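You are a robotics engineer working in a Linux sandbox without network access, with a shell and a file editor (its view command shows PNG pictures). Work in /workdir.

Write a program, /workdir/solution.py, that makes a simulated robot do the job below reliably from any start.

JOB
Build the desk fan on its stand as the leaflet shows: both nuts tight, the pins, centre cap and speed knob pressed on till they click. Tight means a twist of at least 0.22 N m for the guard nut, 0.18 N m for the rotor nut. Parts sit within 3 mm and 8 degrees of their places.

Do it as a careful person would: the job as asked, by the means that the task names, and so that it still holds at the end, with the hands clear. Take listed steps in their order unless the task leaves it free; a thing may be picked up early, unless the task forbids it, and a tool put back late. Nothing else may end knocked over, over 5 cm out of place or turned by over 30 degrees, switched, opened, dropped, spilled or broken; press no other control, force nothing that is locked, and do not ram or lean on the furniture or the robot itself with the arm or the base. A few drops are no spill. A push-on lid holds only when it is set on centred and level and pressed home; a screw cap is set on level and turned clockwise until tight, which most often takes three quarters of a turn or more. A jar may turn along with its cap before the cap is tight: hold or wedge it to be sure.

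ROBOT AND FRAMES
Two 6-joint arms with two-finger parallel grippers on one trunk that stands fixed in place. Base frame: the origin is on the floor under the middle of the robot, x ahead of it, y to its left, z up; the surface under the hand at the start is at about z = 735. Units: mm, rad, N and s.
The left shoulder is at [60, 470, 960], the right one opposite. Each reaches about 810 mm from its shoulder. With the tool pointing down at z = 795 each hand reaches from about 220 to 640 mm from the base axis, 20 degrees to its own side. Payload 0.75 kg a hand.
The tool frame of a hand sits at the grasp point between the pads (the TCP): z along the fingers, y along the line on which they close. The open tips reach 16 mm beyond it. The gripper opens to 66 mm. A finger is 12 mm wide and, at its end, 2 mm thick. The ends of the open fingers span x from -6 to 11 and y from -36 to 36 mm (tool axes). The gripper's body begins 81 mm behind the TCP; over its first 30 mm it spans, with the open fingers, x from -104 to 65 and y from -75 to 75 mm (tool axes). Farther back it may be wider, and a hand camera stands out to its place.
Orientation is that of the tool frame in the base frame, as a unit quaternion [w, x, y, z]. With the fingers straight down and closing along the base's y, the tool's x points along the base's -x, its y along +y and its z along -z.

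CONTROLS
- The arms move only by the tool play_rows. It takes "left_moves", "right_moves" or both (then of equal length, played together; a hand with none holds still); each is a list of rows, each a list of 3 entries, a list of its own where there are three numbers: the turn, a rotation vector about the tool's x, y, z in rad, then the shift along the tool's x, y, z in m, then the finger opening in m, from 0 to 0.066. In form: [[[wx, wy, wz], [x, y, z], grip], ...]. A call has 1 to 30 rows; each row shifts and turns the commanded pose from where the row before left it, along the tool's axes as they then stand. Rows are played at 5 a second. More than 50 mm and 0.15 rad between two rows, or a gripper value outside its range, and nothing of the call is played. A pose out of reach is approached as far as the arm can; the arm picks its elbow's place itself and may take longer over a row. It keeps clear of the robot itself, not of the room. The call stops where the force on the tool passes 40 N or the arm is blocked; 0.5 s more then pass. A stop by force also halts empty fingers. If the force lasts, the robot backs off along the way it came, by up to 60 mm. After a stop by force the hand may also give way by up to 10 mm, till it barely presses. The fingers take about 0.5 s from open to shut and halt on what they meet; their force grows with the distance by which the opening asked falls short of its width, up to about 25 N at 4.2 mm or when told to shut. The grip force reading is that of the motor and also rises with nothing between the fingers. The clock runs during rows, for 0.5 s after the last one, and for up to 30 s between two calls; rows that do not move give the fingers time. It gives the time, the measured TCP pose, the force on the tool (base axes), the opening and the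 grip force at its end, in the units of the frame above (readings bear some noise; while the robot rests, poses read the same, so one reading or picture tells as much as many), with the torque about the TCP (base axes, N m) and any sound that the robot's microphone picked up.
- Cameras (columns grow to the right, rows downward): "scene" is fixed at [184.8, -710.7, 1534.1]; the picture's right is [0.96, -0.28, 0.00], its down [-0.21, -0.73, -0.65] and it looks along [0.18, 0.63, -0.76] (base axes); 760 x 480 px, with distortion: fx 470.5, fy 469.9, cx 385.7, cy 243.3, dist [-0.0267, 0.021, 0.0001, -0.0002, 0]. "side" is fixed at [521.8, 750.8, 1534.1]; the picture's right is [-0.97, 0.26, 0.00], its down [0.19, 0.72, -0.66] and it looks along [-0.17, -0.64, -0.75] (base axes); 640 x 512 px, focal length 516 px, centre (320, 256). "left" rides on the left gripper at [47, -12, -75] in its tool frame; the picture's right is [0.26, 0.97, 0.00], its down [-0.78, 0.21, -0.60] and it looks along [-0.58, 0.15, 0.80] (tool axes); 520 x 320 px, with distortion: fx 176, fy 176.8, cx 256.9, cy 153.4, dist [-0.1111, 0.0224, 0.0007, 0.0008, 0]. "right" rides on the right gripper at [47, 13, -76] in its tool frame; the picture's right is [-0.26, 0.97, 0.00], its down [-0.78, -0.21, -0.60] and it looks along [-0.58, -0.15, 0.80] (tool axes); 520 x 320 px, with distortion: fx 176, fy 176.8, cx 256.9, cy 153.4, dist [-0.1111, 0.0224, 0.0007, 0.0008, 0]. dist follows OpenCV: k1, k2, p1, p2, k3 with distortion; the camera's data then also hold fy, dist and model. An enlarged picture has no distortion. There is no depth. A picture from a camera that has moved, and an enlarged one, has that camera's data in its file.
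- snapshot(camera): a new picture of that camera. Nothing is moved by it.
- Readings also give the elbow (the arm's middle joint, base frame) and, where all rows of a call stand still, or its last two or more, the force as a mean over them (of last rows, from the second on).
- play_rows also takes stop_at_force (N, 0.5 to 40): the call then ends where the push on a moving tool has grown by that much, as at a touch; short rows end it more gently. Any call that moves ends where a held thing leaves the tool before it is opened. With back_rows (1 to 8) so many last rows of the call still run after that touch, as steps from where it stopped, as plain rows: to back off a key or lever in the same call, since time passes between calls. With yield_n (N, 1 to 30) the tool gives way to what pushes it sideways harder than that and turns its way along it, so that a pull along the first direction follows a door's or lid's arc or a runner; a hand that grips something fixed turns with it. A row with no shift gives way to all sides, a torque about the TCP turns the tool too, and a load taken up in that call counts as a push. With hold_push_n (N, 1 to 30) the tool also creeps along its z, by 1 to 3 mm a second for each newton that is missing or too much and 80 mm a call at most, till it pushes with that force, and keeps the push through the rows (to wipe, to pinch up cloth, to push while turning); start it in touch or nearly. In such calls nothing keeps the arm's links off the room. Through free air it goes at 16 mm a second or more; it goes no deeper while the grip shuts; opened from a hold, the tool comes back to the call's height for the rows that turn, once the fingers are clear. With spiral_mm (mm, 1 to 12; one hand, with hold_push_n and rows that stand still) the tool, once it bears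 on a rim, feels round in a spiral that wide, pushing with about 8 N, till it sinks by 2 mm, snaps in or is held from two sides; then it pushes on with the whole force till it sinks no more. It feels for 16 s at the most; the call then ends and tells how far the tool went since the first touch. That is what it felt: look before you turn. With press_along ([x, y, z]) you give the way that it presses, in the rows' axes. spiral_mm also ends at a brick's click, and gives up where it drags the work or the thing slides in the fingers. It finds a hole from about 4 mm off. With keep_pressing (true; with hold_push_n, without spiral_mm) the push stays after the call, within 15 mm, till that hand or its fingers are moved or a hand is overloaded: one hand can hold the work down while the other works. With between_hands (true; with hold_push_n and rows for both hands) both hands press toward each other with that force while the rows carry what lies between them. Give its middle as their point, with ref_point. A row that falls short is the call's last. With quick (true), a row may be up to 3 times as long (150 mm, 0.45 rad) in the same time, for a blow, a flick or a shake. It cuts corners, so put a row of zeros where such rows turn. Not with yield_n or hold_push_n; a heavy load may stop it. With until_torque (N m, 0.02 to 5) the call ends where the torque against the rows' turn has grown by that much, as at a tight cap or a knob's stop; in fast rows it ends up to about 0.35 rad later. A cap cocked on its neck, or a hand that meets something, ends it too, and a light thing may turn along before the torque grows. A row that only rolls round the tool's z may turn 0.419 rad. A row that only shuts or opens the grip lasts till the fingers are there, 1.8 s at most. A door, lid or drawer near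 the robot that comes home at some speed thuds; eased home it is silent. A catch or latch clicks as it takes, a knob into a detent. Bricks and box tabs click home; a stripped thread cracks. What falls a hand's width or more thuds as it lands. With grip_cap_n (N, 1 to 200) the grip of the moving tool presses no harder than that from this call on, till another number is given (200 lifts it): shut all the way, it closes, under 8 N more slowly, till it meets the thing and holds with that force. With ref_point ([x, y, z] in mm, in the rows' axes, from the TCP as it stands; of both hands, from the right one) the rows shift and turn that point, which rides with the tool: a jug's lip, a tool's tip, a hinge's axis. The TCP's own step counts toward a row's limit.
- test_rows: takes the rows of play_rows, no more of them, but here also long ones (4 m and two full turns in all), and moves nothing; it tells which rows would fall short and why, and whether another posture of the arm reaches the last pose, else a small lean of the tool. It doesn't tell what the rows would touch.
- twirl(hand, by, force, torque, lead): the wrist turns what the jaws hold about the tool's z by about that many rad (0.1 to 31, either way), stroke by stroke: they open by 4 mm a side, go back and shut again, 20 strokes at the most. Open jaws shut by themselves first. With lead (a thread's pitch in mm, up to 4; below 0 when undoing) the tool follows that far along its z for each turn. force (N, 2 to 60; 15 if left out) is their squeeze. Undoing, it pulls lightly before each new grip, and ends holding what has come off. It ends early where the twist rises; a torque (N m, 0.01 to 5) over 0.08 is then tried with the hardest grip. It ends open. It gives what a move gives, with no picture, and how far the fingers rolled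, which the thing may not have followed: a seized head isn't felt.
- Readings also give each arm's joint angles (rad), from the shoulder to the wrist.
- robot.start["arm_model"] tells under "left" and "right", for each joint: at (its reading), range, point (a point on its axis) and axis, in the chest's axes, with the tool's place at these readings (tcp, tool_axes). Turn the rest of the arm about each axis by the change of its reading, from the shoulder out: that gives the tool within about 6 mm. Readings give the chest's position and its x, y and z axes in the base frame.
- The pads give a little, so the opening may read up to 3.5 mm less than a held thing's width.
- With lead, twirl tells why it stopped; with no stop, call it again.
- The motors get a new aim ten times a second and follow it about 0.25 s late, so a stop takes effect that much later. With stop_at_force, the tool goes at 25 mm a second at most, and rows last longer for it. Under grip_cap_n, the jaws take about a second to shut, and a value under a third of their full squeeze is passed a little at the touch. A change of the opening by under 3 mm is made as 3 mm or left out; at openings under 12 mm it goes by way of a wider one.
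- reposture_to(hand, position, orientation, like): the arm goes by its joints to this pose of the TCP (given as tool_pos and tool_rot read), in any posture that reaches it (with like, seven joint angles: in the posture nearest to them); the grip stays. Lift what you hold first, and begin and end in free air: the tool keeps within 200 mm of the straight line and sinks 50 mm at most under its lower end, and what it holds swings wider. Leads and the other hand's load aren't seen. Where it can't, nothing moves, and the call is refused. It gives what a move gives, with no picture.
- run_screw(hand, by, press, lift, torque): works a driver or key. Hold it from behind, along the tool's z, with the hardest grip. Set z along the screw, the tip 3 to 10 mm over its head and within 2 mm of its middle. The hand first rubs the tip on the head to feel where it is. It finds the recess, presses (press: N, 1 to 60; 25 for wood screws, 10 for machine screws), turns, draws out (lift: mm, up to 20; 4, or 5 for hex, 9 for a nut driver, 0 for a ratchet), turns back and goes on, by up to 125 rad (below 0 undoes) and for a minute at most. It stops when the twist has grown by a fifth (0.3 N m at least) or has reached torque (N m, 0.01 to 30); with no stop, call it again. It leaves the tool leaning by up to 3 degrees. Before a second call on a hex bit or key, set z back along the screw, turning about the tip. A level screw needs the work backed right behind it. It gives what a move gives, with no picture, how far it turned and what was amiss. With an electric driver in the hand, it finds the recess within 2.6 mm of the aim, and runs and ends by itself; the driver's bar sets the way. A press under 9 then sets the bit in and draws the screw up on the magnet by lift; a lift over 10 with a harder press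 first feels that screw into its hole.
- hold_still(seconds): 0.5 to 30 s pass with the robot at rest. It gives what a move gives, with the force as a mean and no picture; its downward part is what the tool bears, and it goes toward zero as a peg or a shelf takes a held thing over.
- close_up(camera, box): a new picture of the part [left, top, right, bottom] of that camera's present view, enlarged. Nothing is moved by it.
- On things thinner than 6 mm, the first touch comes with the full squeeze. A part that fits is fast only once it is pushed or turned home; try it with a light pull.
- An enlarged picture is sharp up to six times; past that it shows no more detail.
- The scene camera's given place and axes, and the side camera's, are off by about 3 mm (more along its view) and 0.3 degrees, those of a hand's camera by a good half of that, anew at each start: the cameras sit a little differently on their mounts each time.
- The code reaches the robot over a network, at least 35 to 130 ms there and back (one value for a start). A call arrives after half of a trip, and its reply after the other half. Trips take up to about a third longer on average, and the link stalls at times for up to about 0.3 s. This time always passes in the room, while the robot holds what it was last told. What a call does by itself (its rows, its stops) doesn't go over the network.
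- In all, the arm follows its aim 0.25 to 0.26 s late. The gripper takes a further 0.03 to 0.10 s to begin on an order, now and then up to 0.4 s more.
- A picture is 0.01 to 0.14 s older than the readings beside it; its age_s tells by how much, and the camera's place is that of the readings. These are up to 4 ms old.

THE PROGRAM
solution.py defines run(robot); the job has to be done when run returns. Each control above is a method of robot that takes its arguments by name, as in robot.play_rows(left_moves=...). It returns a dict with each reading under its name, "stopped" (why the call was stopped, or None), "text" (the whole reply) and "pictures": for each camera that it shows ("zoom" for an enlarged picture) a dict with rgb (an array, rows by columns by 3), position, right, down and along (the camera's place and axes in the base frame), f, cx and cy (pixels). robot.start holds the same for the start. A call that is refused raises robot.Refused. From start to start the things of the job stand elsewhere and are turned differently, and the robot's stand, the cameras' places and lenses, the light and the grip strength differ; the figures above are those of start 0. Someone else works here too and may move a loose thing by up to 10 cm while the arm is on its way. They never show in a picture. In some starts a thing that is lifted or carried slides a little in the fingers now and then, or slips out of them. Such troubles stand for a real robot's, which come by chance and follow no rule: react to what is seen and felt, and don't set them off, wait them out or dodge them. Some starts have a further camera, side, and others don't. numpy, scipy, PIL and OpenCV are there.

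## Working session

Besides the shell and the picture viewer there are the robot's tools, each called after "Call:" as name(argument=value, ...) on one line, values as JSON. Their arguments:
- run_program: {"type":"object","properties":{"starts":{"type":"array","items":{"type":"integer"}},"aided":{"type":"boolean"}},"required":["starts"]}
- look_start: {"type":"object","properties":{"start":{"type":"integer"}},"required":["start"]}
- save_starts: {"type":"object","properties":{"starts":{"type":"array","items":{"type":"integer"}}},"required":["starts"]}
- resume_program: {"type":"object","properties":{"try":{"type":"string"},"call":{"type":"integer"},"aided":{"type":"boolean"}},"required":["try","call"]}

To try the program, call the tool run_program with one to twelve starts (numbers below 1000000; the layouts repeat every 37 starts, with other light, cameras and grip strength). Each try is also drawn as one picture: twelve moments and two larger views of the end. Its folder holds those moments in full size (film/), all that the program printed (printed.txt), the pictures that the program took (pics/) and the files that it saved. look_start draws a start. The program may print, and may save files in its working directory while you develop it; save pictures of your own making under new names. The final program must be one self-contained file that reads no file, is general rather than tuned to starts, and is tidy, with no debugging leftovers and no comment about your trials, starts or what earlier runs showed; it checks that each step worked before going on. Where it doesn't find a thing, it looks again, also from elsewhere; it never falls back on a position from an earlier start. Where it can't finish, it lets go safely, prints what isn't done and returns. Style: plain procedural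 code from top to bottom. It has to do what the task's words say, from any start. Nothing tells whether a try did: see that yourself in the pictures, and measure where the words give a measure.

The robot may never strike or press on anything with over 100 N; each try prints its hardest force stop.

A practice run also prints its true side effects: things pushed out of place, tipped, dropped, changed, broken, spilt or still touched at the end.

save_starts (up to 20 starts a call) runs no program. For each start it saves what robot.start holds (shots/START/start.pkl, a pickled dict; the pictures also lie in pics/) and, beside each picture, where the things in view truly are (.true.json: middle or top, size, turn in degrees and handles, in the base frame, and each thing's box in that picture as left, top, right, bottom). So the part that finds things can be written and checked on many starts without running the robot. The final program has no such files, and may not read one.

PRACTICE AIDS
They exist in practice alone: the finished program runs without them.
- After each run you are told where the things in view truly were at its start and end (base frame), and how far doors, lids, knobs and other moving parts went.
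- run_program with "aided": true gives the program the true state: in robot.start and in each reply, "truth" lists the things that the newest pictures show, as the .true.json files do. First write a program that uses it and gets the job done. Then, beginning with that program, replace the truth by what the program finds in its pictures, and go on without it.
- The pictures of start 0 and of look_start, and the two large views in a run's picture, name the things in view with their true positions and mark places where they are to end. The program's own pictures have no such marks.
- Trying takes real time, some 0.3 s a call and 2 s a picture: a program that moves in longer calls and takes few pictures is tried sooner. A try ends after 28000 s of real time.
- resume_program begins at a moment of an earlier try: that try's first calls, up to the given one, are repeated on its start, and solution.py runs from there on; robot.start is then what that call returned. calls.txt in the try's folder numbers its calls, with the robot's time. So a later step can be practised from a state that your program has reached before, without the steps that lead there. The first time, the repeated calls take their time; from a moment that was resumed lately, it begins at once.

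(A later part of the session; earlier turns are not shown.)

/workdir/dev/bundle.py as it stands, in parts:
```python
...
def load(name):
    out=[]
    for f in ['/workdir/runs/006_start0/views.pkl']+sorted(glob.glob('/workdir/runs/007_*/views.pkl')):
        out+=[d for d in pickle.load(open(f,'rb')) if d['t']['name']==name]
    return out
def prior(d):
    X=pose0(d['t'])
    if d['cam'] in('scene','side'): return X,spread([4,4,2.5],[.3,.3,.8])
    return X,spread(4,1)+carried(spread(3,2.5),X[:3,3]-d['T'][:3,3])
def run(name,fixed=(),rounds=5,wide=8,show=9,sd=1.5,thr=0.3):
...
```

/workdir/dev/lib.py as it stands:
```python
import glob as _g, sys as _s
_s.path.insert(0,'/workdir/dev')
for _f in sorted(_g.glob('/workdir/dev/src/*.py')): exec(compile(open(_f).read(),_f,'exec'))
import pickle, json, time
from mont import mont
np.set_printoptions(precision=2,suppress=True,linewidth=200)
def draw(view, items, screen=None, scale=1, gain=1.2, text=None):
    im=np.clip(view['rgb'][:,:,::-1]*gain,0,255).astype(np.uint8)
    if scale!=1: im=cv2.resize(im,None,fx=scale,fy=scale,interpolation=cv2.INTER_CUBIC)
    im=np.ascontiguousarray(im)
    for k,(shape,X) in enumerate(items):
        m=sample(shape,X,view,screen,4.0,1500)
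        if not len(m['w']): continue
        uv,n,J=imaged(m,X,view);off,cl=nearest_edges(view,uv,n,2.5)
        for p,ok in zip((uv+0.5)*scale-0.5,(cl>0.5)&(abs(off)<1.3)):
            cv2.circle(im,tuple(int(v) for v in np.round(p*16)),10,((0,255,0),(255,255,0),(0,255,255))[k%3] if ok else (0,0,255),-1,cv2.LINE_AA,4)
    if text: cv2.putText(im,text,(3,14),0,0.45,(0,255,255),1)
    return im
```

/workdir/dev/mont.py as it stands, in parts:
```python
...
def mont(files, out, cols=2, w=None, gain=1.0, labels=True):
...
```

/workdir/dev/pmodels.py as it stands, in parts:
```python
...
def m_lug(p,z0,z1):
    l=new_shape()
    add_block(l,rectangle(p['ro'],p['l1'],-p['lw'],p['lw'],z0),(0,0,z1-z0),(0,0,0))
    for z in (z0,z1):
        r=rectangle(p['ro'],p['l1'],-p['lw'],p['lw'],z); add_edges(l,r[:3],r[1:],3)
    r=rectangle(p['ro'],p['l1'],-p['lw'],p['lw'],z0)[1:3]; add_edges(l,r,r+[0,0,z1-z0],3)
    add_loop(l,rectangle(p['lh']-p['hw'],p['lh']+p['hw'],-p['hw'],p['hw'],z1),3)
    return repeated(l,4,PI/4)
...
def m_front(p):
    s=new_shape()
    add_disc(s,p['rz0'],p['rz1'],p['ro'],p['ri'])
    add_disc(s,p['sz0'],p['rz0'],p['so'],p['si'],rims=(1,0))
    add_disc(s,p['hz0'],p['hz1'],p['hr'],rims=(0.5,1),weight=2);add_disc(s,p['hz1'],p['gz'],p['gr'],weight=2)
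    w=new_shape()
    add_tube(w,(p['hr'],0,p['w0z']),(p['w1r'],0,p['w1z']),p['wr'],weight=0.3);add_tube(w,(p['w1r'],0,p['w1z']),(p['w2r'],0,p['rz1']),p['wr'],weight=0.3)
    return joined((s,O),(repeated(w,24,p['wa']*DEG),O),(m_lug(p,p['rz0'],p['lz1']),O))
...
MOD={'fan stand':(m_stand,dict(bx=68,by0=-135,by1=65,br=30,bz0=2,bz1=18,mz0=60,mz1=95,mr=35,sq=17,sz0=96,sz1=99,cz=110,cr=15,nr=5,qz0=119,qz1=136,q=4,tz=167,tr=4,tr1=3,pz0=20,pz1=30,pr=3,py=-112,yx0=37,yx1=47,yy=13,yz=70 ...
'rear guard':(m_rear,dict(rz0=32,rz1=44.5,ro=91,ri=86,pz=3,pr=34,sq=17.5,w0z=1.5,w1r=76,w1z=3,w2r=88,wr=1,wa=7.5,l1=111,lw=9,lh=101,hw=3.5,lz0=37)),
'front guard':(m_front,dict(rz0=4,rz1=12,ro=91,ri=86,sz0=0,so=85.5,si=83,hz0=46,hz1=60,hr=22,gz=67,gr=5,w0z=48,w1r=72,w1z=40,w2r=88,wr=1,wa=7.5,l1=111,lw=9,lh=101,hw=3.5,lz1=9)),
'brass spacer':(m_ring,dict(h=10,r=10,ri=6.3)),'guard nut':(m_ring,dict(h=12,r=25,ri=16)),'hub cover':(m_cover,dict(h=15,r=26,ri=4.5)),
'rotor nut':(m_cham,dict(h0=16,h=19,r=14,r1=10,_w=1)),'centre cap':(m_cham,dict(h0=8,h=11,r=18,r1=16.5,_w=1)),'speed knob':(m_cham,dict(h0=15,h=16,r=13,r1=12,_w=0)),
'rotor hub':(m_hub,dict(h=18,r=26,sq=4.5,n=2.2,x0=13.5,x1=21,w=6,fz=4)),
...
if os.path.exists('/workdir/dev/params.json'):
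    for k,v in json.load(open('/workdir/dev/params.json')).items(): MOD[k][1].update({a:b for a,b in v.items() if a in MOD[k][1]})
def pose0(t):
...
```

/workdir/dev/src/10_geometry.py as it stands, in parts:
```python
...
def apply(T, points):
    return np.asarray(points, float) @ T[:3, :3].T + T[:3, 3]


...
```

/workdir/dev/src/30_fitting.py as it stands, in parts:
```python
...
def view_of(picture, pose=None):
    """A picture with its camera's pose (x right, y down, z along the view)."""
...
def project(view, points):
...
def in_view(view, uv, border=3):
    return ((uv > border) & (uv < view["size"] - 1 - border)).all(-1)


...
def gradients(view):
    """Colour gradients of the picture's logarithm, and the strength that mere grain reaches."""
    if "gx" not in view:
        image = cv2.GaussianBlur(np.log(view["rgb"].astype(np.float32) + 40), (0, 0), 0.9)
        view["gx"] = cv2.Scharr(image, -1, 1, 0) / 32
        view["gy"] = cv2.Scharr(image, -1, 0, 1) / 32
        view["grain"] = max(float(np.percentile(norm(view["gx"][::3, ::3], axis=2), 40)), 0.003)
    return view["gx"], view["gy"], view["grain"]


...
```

View /workdir/view/a.png

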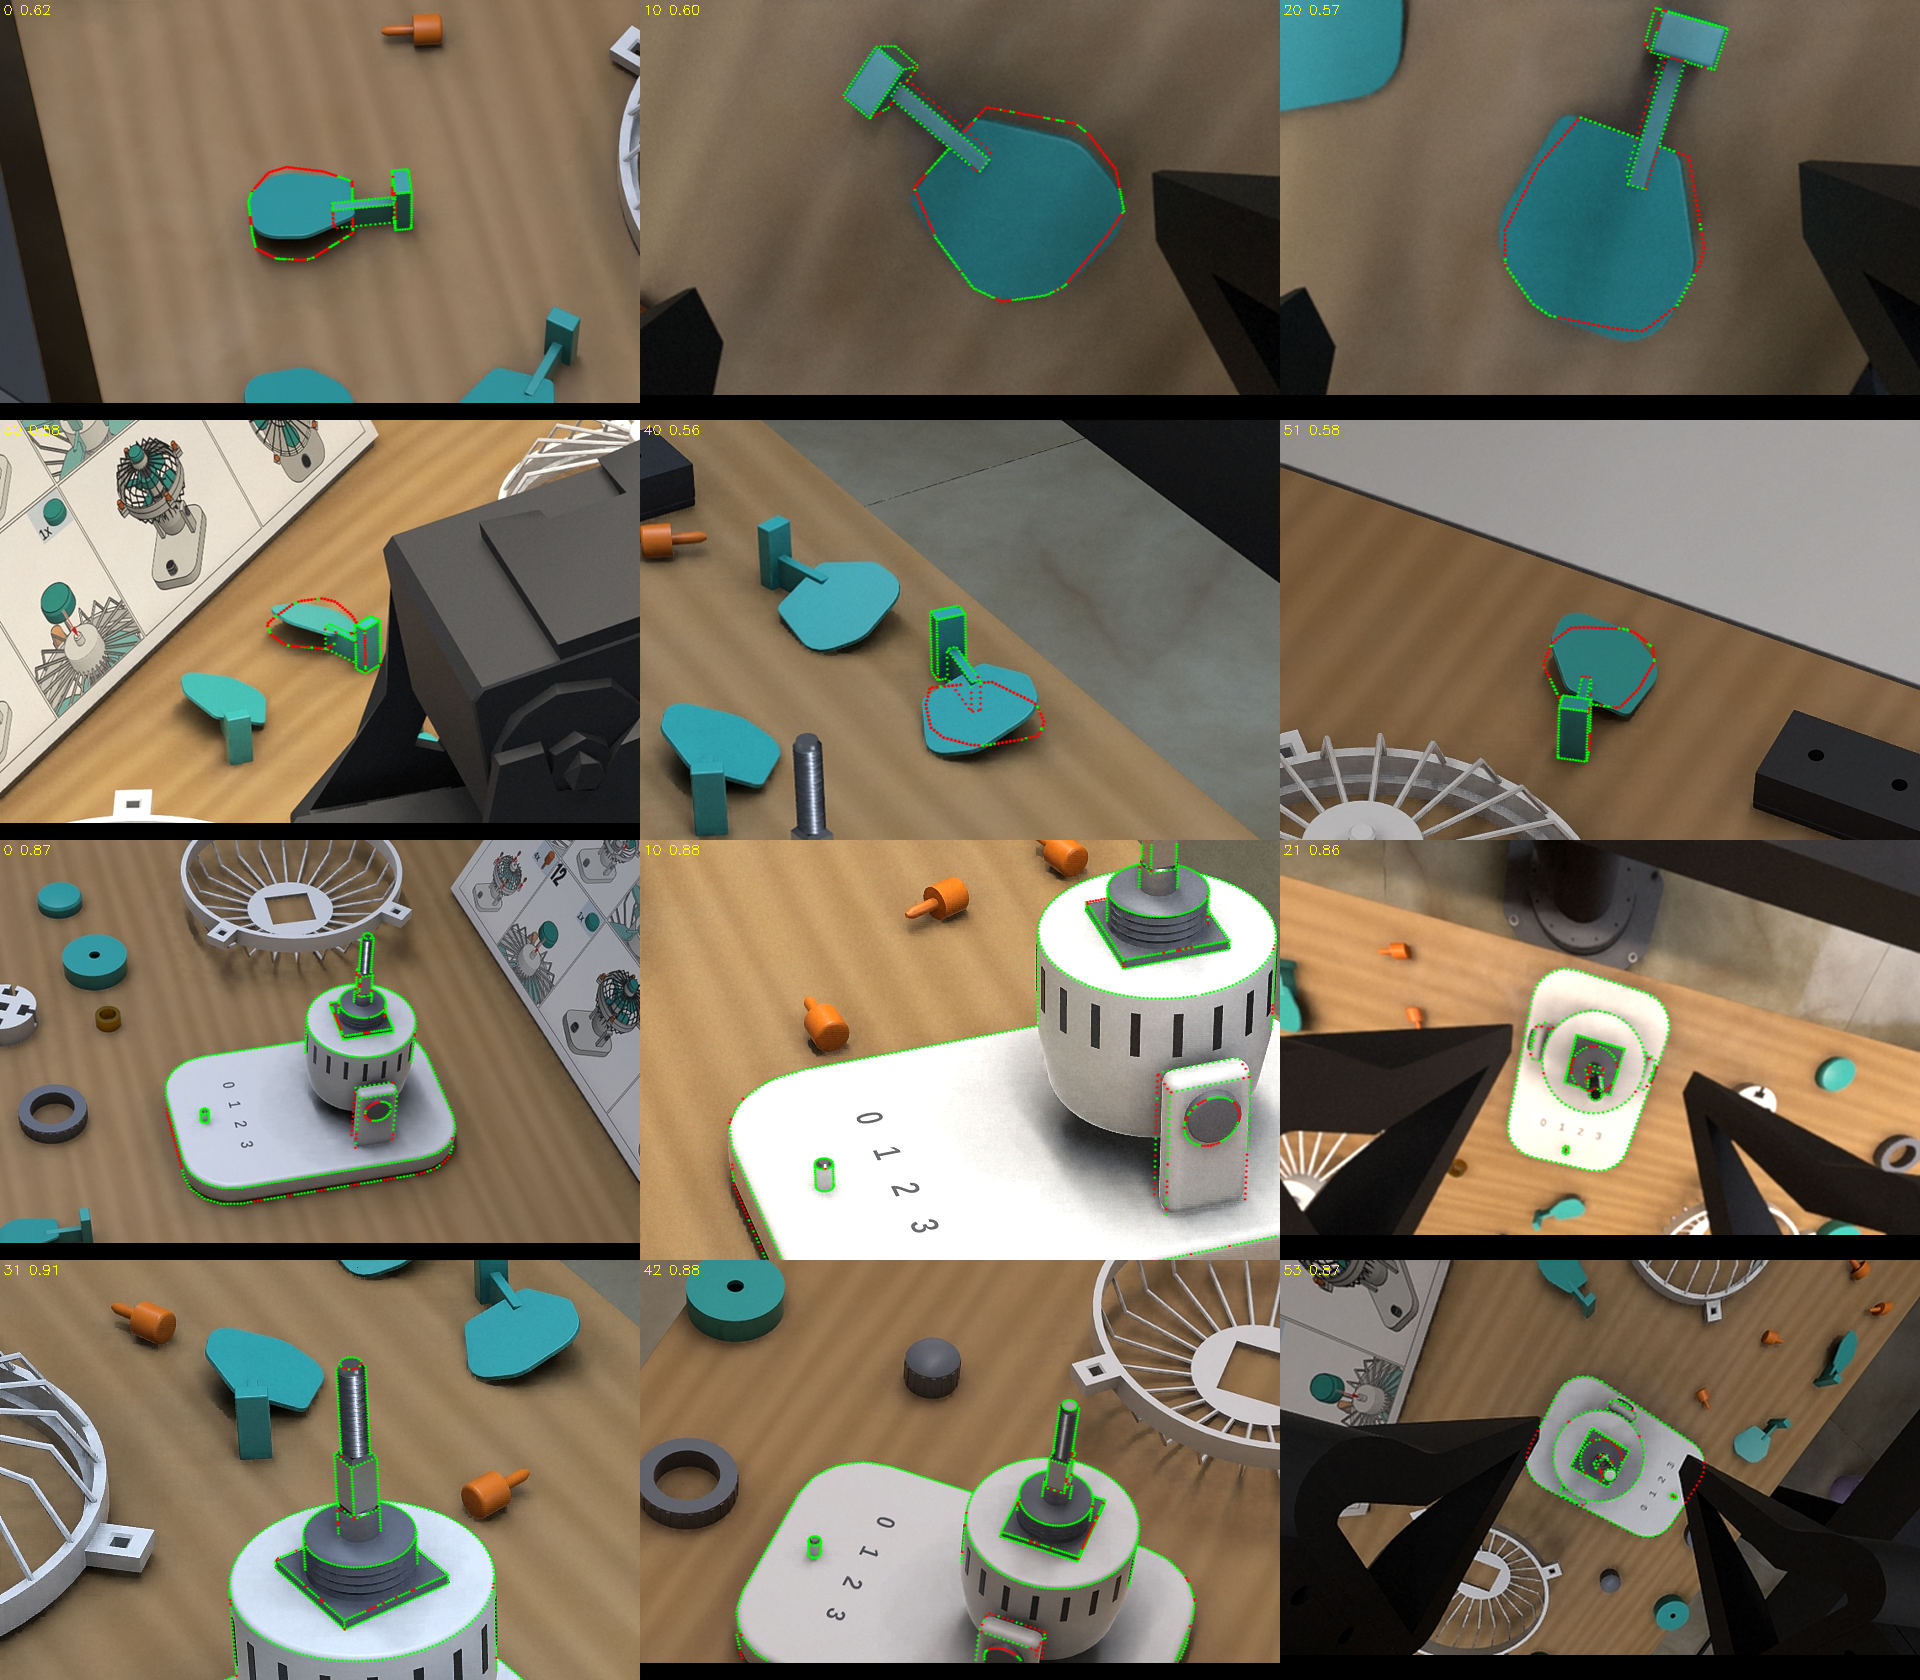

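```bash
cd /workdir/dev; export OMP_NUM_THREADS=1 OPENBLAS_NUM_THREADS=1; cat > b2.py <<'EOF'
from bundle import *
p=MOD['fan blade'][1];p.update(pa=22,pz=12,t=0.8,wz0=3,wz1=13)
o=[(20.5,-15),(22,-17),(42,-24),(47,-24),(57,-15),(60.5,-6),(60.5,3),(57,13),(50,19),(43,20),(22,13),(20.5,11)]
for i,(x,y) in enumerate(o): p[f'x{i}']=x;p[f'y{i}']=y
a=run('fan blade',wide=12,rounds=7,sd=1,show=3,thr=0.2)[0]
a=run('fan blade',wide=8,rounds=4,sd=1,show=3,thr=0.2)[0]
a=run('fan blade',wide=5,rounds=3,sd=1,show=6)[0]
mont(a,'/workdir/view/a.png',3)
EOF
cat > b3.py <<'EOF'
from bundle import *
MOD['rear guard'][1].update(pr=36,l1=109,lh=100,w1z=3)
b=run('rear guard',wide=7,rounds=6,show=3,thr=0.2)[0]
b=run('rear guard',wide=4,rounds=2,show=3,thr=0.2)[0]
c=run('front guard',wide=7,rounds=6,show=3,thr=0.2)[0]
c=run('front guard',wide=4,rounds=2,show=3,thr=0.2)[0]
p=MOD['fan stand'][1]
for k in ('bz0','bz1','mz1','sz0','sz1','cz','qz0','qz1','tz','pz0','pz1','yz','kz'): p[k]-=1.2
p.update(vr=38.4,va=0,vz0=68,vz1=84,tz=167)
d=run('fan stand',('tz',),wide=8,rounds=5,show=6,thr=0.2)[0]
mont(b+c+d[1:4],'/workdir/view/b.png',3)
EOF
python3 b3.py > b3.txt & sleep 1; python3 b2.py; wait; cat b3.txt; python3 -c "
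import cv2,numpy as np
a=cv2.imread('/workdir/view/a.png');b=cv2.imread('/workdir/view/b.png');cv2.imwrite('/workdir/view/a.png',np.r_[a[:420],b])"
```

```text
fan blade 52 views, match [0.85 0.93 0.96] rx=3.22 ry=5.54 rz=25.81 wx=27.68 wy=1.77 wz0=-0.15 wz1=12.73 t=0.00 pz=11.65 pa=21.67 _n=12.00 x0=19.09 y0=-17.52 x1=20.79 y1=-20.14 x2=43.17 y2=-27.49 x3=50.15 y3=-26.45 x4=56.33 y4=-20.29 x5=60.87 y5=-12.60 x6=59.79 y6=5.15 x7=58.08 y7=10.61 x8=52.60 y8=15.30 x9=39.25 y9=17.34 x10=22.61 y10=8.44 x11=19.15 y11=5.88
fan blade 52 views, match [0.85 0.93 0.96] rx=3.22 ry=5.54 rz=25.81 wx=27.68 wy=1.77 wz0=-0.16 wz1=12.74 t=0.00 pz=11.66 pa=21.67 _n=12.00 x0=19.10 y0=-17.71 x1=20.94 y1=-20.22 x2=43.51 y2=-27.61 x3=50.57 y3=-26.22 x4=56.16 y4=-20.44 x5=60.88 y5=-12.78 x6=59.72 y6=5.85 x7=57.64 y7=11.12 x8=52.43 y8=15.32 x9=39.18 y9=17.33 x10=20.94 y10=7.47 x11=19.12 y11=5.23
fan blade 52 views, match [0.85 0.93 0.96] rx=3.22 ry=5.54 rz=25.81 wx=27.68 wy=1.77 wz0=-0.16 wz1=12.74 t=-0.00 pz=11.66 pa=21.66 _n=12.00 x0=19.11 y0=-17.75 x1=20.97 y1=-20.23 x2=43.58 y2=-27.64 x3=50.68 y3=-26.16 x4=56.18 y4=-20.40 x5=60.88 y5=-12.81 x6=59.69 y6=6.14 x7=57.44 y7=11.37 x8=52.29 y8=15.35 x9=39.14 y9=17.32 x10=20.65 y10=7.29 x11=19.11 y11=4.97
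rear guard 36 views, match [0.5  0.87 0.9 ] rz0=31.29 rz1=45.34 ro=91.09 ri=86.92 pz=4.30 pr=36.10 sq=18.52 w0z=3.85 w1r=75.00 w1z=4.60 w2r=88.41 wr=1.09 wa=7.50 l1=109.64 lw=8.08 lh=100.05 hw=3.79 lz0=37.32
rear guard 36 views, match [0.5  0.87 0.9 ] rz0=31.77 rz1=45.81 ro=91.06 ri=86.89 pz=4.80 pr=36.09 sq=18.52 w0z=4.48 w1r=75.19 w1z=5.71 w2r=88.45 wr=1.10 wa=7.50 l1=109.60 lw=8.08 lh=100.02 hw=3.79 lz0=37.80
front guard 36 views, match [0.22 0.73 0.77] rz0=4.72 rz1=13.04 ro=90.76 ri=85.32 sz0=0.97 so=85.50 si=82.82 hz0=44.83 hz1=60.57 hr=21.91 gz=66.69 gr=4.84 w0z=47.95 w1r=73.21 w1z=38.70 w2r=88.06 wr=1.05 wa=7.51 l1=109.44 lw=8.07 lh=100.49 hw=3.02 lz1=10.95
front guard 36 views, match [0.23 0.73 0.76] rz0=5.07 rz1=13.33 ro=90.84 ri=85.29 sz0=1.18 so=85.48 si=82.87 hz0=45.04 hz1=60.79 hr=21.90 gz=66.96 gr=4.86 w0z=48.18 w1r=73.32 w1z=38.90 w2r=87.98 wr=1.06 wa=7.50 l1=109.44 lw=8.06 lh=100.58 hw=3.12 lz1=11.22
fan stand 54 views, match [0.68 0.79 0.85] bx=67.73 by0=-134.67 by1=64.67 br=34.18 bz0=0.20 bz1=17.00 mz0=60.00 mz1=93.60 mr=37.85 sq=17.69 sz0=94.41 sz1=97.69 cz=109.55 cr=15.96 nr=5.95 qz0=118.83 qz1=136.35 q=4.22 tz=167.00 tr=3.93 tr1=2.96 pz0=19.11 pz1=28.07 pr=2.91 py=-112.13 yx0=40.28 yx1=50.84 yy=13.16 yz=68.75 kz=55.25 kx=52.52 kr=9.27 vw=2.61 vz0=67.30 vz1=82.10 vr=38.37 va=-0.42 _vn=18.00
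```

View /workdir/view/a.png

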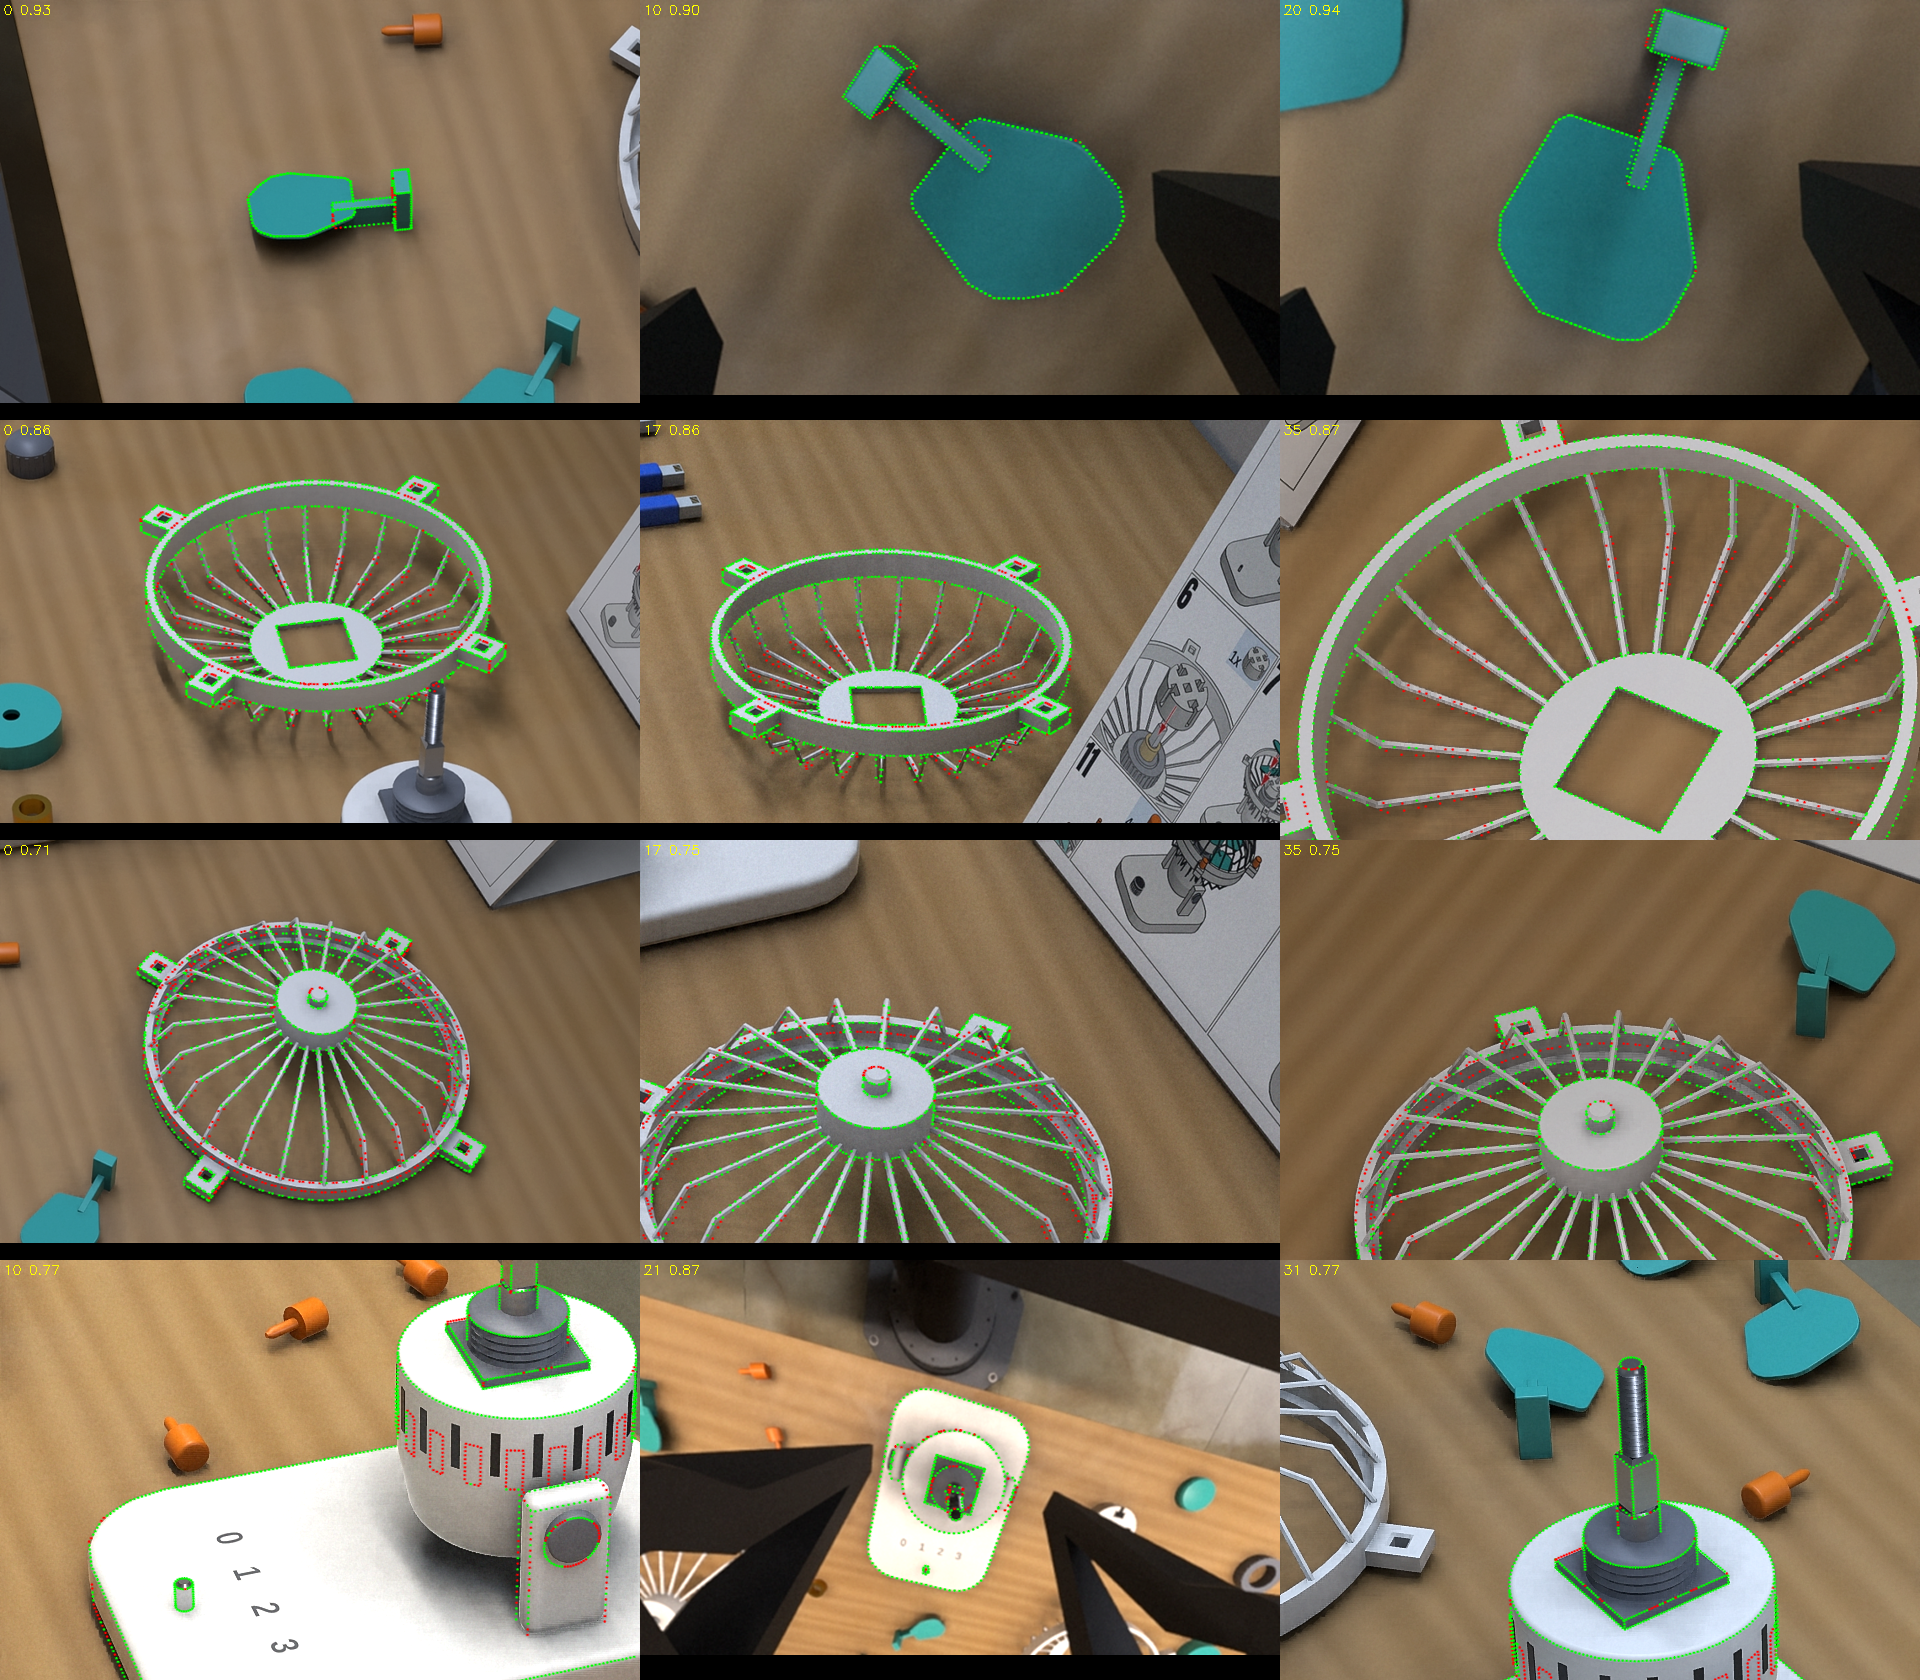

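```bash
cd /workdir/dev; export OMP_NUM_THREADS=1 OPENBLAS_NUM_THREADS=1; cat > b4.py <<'EOF'
from bundle import *
ims=[]
for name,js,pts in (('front guard',(17,35,10),[(88,6)]),('rear guard',(35,),[(88,40)])):
    D=load(name);f,p=MOD[name];s=f(p)
    for j in js:
        d=D[j];v=view_of(d['pic']);X=fit(s,*prior(d),[v])['pose']
        best=[]
        for k in range(4):
            a=PI/4+k*PI/2;uv=project(v,apply(X,[95*np.cos(a),95*np.sin(a),pts[0][1]]))
            if in_view(v,uv,35): best.append(uv)
        for uv in best[:2]:
            c=cv2.getRectSubPix(v['rgb'][:,:,::-1].copy(),(150,110),tuple(uv));ims.append(cv2.resize(c,None,fx=4,fy=4,interpolation=cv2.INTER_CUBIC))
mont(ims[:6],'/workdir/view/a.png',3,gain=1.2)
EOF
python3 b4.py
```

```text
(no output)
```

View /workdir/view/a.png

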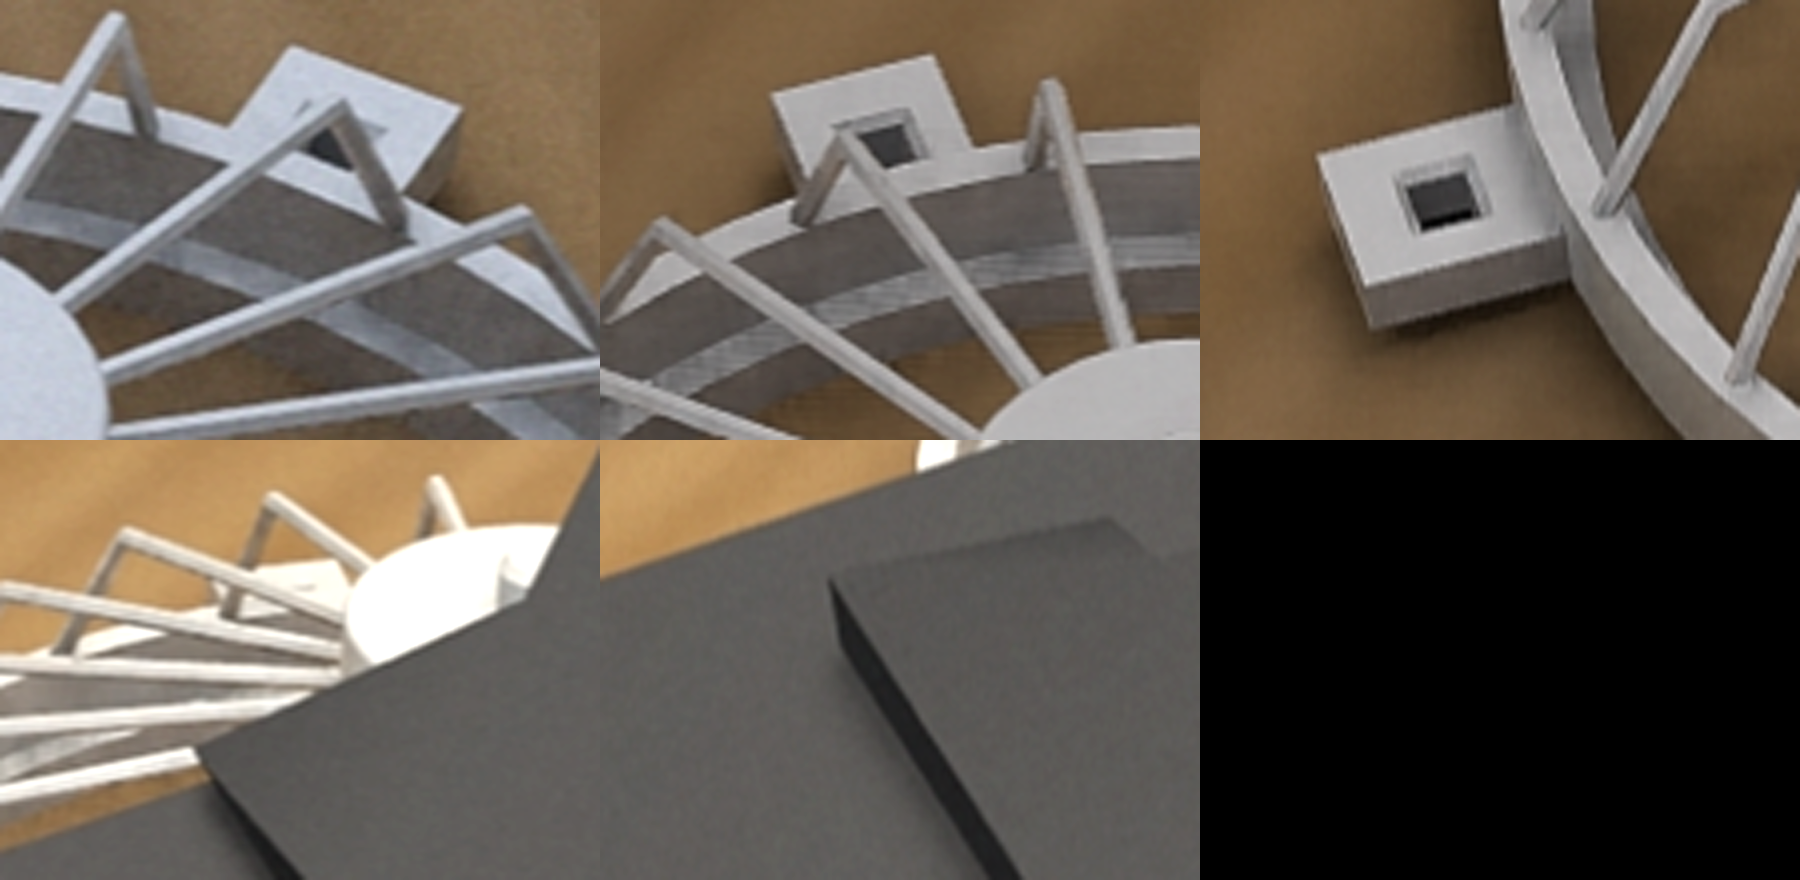

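```bash
cd /workdir/dev; export OMP_NUM_THREADS=1 OPENBLAS_NUM_THREADS=1; 
sed -i "s/add_disc(s,p\['sz0'\],p\['rz0'\],p\['so'\],p\['si'\],rims=(1,0))/add_disc(s,p['sz0'],p['rz0'],p['so'],p['si'],rims=(1,0));add_loop(s,circle(p['si'],p['rz0'],96))/" pmodels.py
sed -i "s/    add_loop(l,rectangle(p\['lh'\]-p\['hw'\],p\['lh'\]+p\['hw'\],-p\['hw'\],p\['hw'\],z1),3)/    add_loop(l,rectangle(p['lh']-p['hw'],p['lh']+p['hw'],-p['hw'],p['hw'],z1),3);add_loop(l,rectangle(p['lh']-p['hi'],p['lh']+p['hi'],-p['hi'],p['hi'],z1-p['hd']),3)/; s/add_block(l,rectangle(p\['ro'\],p\['l1'\],-p\['lw'\],p\['lw'\],z0),(0,0,z1-z0),(0,0,0))/add_block(l,rectangle(p['ro'],p['l1'],-p['lw'],p['lw'],z0),(0,0,z1-z0-p['hd']),(0,0,0))/; s/hw=3.5,/hw=3.5,hi=2.6,hd=1.2,/g" pmodels.py
cat > b2.py <<'EOF'
from bundle import *
p=MOD['fan blade'][1];p.update(t=0.7)
a=run('fan blade',wide=3,rounds=2,sd=0.5,show=3,thr=0.6)[0]
MOD['front guard'][1].update(sz0=0,rz0=5,rz1=15,ro=91,ri=87,so=86,si=83.5,hw=3.8,lh=100,lz1=11,w2r=89)
c=run('front guard',('gz',),wide=4,rounds=4,show=3,thr=0.5)[0]
mont(a+c,'/workdir/view/a.png',3)
EOF
cat > b3.py <<'EOF'
from bundle import *
p=MOD['rear guard'][1]
for k in ('rz0','rz1','pz','w0z','w1z','lz0'): p[k]-=1.3
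p.update(w1z=7,w0z=2,w1r=76)
b=run('rear guard',('rz1',),wide=6,rounds=8,show=3,thr=0.6,sd=4)[0]
MOD['fan stand'][1].update(va=10,vz0=71,vz1=85,vw=1.4)
d=run('fan stand',('tz',),wide=5,rounds=4,show=6,thr=0.5)[0]
mont(b+d[1:4],'/workdir/view/b.png',3)
EOF
python3 b3.py > b3.txt & sleep 1; python3 b2.py; wait; cat b3.txt; python3 -c "
import cv2,numpy as np
a=cv2.imread('/workdir/view/a.png');b=cv2.imread('/workdir/view/b.png');cv2.imwrite('/workdir/view/a.png',np.r_[a[420:],b[:420]])"
```

```text
rear guard 36 views, match [0.54 0.92 0.97] rz0=30.47 rz1=44.51 ro=91.17 ri=87.00 pz=3.51 pr=36.13 sq=18.54 w0z=2.54 w1r=77.91 w1z=9.53 w2r=88.52 wr=1.10 wa=7.50 l1=109.75 lw=8.09 lh=100.15 hw=3.80 hi=2.84 hd=1.03 lz0=36.51
fan stand 54 views, match [0.7  0.85 0.91] bx=67.73 by0=-134.70 by1=64.63 br=34.16 bz0=0.08 bz1=17.05 mz0=60.00 mz1=93.61 mr=37.86 sq=17.69 sz0=94.39 sz1=97.68 cz=109.54 cr=15.97 nr=5.95 qz0=118.70 qz1=136.36 q=4.22 tz=167.00 tr=3.93 tr1=2.96 pz0=19.17 pz1=28.10 pr=2.91 py=-112.18 yx0=40.63 yx1=50.86 yy=13.01 yz=68.78 kz=54.82 kx=52.07 kr=9.28 vw=1.58 vz0=71.54 vz1=84.60 vr=38.21 va=10.06 _vn=18.00Traceback (most recent call last):
  File "/workdir/dev/b2.py", line 3, in <module>
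    a=run('fan blade',wide=3,rounds=2,sd=0.5,show=3,thr=0.6)[0]
      ~~~^^^^^^^^^^^^^^^^^^^^^^^^^^^^^^^^^^^^^^^^^^^^^^^^^^^
  File "/workdir/dev/bundle.py", line 14, in run
    V=[view_of(d['pic']) for d in D];s=f(p)
                                       ~^^^
  File "/workdir/dev/pmodels.py", line 68, in m_blade
    o=np.array([[p[f'x{i}'],p[f'y{i}'],-p['t']] for i in range(int(p['_n']))]);b=new_shape();add_block(b,o,(0,0,2*p['t']),(1,0,1))
                 ~^^^^^^^^^
KeyError: 'x10'
Traceback (most recent call last):
  File "<string>", line 3, in <module>
    a=cv2.imread('/workdir/view/a.png');b=cv2.imread('/workdir/view/b.png');cv2.imwrite('/workdir/view/a.png',np.r_[a[420:],b[:420]])
                                                                                                              ~~~~~^^^^^^^^^^^^^^^^^
ValueError: all the input array dimensions except for the concatenation axis must match exactly, but along dimension 1, the array at index 0 has size 1800 and the array at index 1 has size 1920
```

View /workdir/view/a.png

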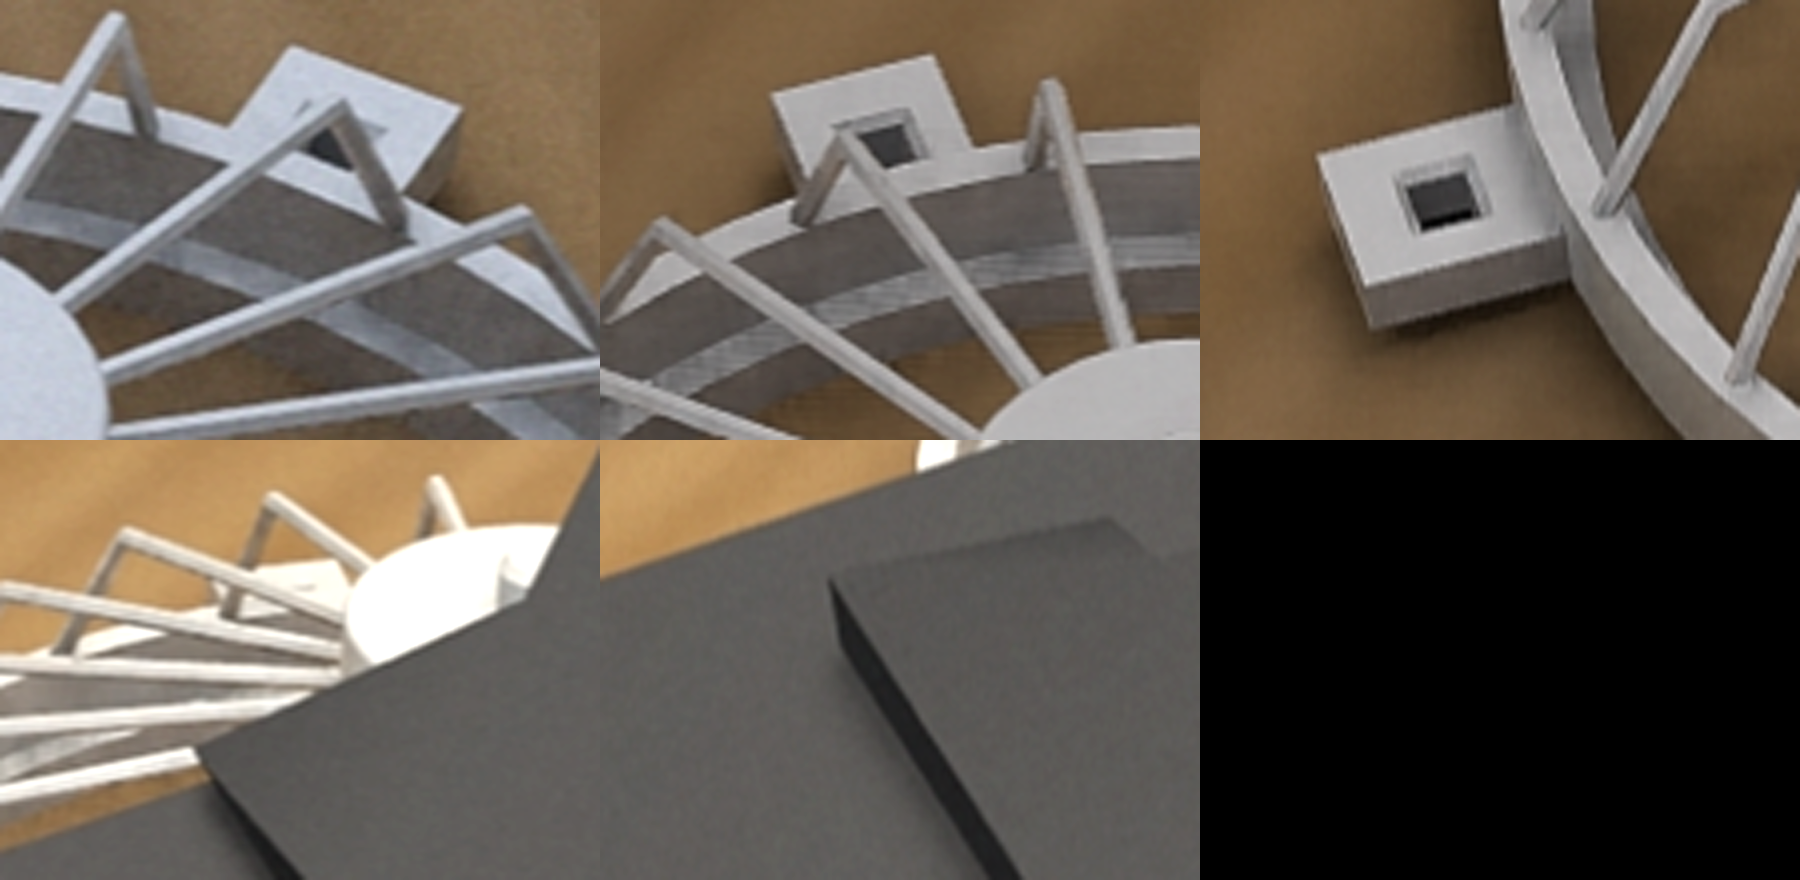

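```bash
cd /workdir/dev; export OMP_NUM_THREADS=1 OPENBLAS_NUM_THREADS=1; sed -i "s/MOD\[k\]\[1\].update({a:b for a,b in v.items() if a in MOD\[k\]\[1\]})/MOD[k][1].update(v)/" pmodels.py; python3 b2.py
```

```text
fan blade 52 views, match [0.85 0.91 0.97] rx=3.22 ry=5.54 rz=25.82 wx=27.68 wy=1.78 wz0=-0.15 wz1=12.71 t=0.61 pz=10.96 pa=21.57 _n=12.00 x0=19.06 y0=-17.53 x1=20.97 y1=-20.00 x2=43.54 y2=-27.41 x3=50.68 y3=-25.94 x4=56.33 y4=-19.98 x5=60.88 y5=-12.54 x6=59.66 y6=6.56 x7=57.26 y7=11.75 x8=52.17 y8=15.49 x9=39.13 y9=17.42 x10=20.52 y10=7.35 x11=19.12 y11=5.10
front guard 36 views, match [0.25 0.74 0.84] rz0=5.50 rz1=16.47 ro=91.14 ri=87.08 sz0=0.69 so=85.50 si=83.33 hz0=45.03 hz1=60.84 hr=21.86 gz=66.96 gr=4.81 w0z=48.20 w1r=74.34 w1z=38.73 w2r=88.98 wr=1.05 wa=7.49 l1=109.53 lw=8.15 lh=99.96 hw=3.71 hi=2.78 hd=0.99 lz1=11.26
```

```bash
cd /workdir/dev; export OMP_NUM_THREADS=1 OPENBLAS_NUM_THREADS=1; python3 - <<'EOF'
s=open('src/30_fitting.py').read()
s=s.replace('''    """Colour gradients of the picture's logarithm, and the strength that mere grain reaches."""
    if "gx" not in view:
        image = cv2.GaussianBlur(np.log(view["rgb"].astype(np.float32) + 40), (0, 0), 0.9)
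        view["gx"] = cv2.Scharr(image, -1, 1, 0) / 32
        view["gy"] = cv2.Scharr(image, -1, 0, 1) / 32
''','''    """Colour gradients relative to the brightness around them, and the strength that mere grain reaches."""
    if "gx" not in view:
        image = cv2.GaussianBlur(view["rgb"].astype(np.float32), (0, 0), 0.9)
        level = 32 * (cv2.blur(cv2.blur(image, (15, 15)), (15, 15)).mean(2, keepdims=True) + 40)
        view["gx"] = cv2.Scharr(image, -1, 1, 0) / level
        view["gy"] = cv2.Scharr(image, -1, 0, 1) / level
''')
open('src/30_fitting.py','w').write(s)
EOF
cp params.json params0.json
cat > b2.py <<'EOF'
from bundle import *
MOD['speed knob'][1].update(h0=14,h=15)
for n in ('brass spacer','guard nut','hub cover','rotor hub','guard pin','rotor nut','centre cap','speed knob','fan blade'): run(n,wide=3,rounds=2,thr=0.5,sd=0.7)
EOF
cat > b3.py <<'EOF'
from bundle import *
for n,f in (('fan stand','tz'),('rear guard','rz1'),('front guard','gz')): run(n,(f,),wide=3,rounds=2,thr=0.6,sd=0.7)
EOF
python3 b3.py > b3.txt & sleep 1; python3 b2.py; wait; cat b3.txt
```

```text
brass spacer 13 views, match [0.87 0.96 1.  ] h=10.02 r=9.96 ri=6.44
guard nut 13 views, match [0.94 0.97 0.99] h=11.93 r=25.06 ri=16.46
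hub cover 13 views, match [0.93 0.97 1.  ] h=14.97 r=26.06 ri=4.38
rotor hub 13 views, match [0.93 0.96 1.  ] h=18.03 r=26.11 sq=4.35 n=2.41 x0=13.50 x1=20.49 w=5.99 fz=3.86
guard pin 37 views, match [0.73 0.84 0.95] h=11.51 r=6.41 sr=2.13 z0=-13.51 z1=-11.04 tr=0.96
rotor nut 13 views, match [0.54 0.66 0.85] h0=15.49 h=19.72 r=14.06 r1=10.06 _w=1.00
centre cap 5 views, match [0.85 0.94 1.  ] h0=7.46 h=10.30 r=18.98 r1=17.52 _w=1.00
speed knob 5 views, match [0.84 0.89 0.95] h0=14.00 h=14.79 r=13.11 r1=11.82 _w=0.00
fan blade 52 views, match [0.82 0.91 0.96] rx=3.21 ry=5.55 rz=25.88 wx=27.66 wy=1.76 wz0=-0.17 wz1=12.76 t=0.56 pz=11.07 pa=21.43 _n=12.00 x0=19.09 y0=-17.46 x1=20.93 y1=-19.94 x2=43.65 y2=-27.37 x3=50.84 y3=-25.82 x4=56.52 y4=-19.69 x5=60.90 y5=-12.42 x6=59.63 y6=6.77 x7=57.16 y7=11.89 x8=52.11 y8=15.53 x9=39.11 y9=17.42 x10=20.51 y10=7.34 x11=19.12 y11=5.16
fan stand 54 views, match [0.71 0.85 0.91] bx=67.68 by0=-134.65 by1=64.60 br=34.08 bz0=-0.14 bz1=17.16 mz0=60.00 mz1=93.65 mr=37.85 sq=17.72 sz0=94.43 sz1=97.72 cz=109.55 cr=15.97 nr=5.95 qz0=118.65 qz1=136.36 q=4.22 tz=167.00 tr=3.94 tr1=2.96 pz0=19.25 pz1=28.14 pr=2.92 py=-112.19 yx0=40.73 yx1=50.84 yy=12.93 yz=68.87 kz=54.47 kx=51.58 kr=9.31 vw=1.58 vz0=71.53 vz1=84.49 vr=38.21 va=10.03 _vn=18.00
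rear guard 36 views, match [0.53 0.92 0.97] rz0=30.48 rz1=44.51 ro=91.17 ri=87.01 pz=3.50 pr=36.13 sq=18.54 w0z=2.54 w1r=77.92 w1z=9.54 w2r=88.52 wr=1.09 wa=7.50 l1=109.74 lw=8.08 lh=100.15 hw=3.81 hi=2.85 hd=1.03 lz0=36.51
front guard 36 views, match [0.24 0.84 0.88] rz0=5.29 rz1=17.23 ro=91.04 ri=86.86 sz0=0.64 so=85.30 si=83.42 hz0=45.00 hz1=60.81 hr=21.86 gz=66.96 gr=4.84 w0z=48.20 w1r=75.54 w1z=38.52 w2r=88.44 wr=1.03 wa=7.50 l1=109.55 lw=8.11 lh=100.00 hw=3.75 hi=2.82 hd=1.00 lz1=11.25
```

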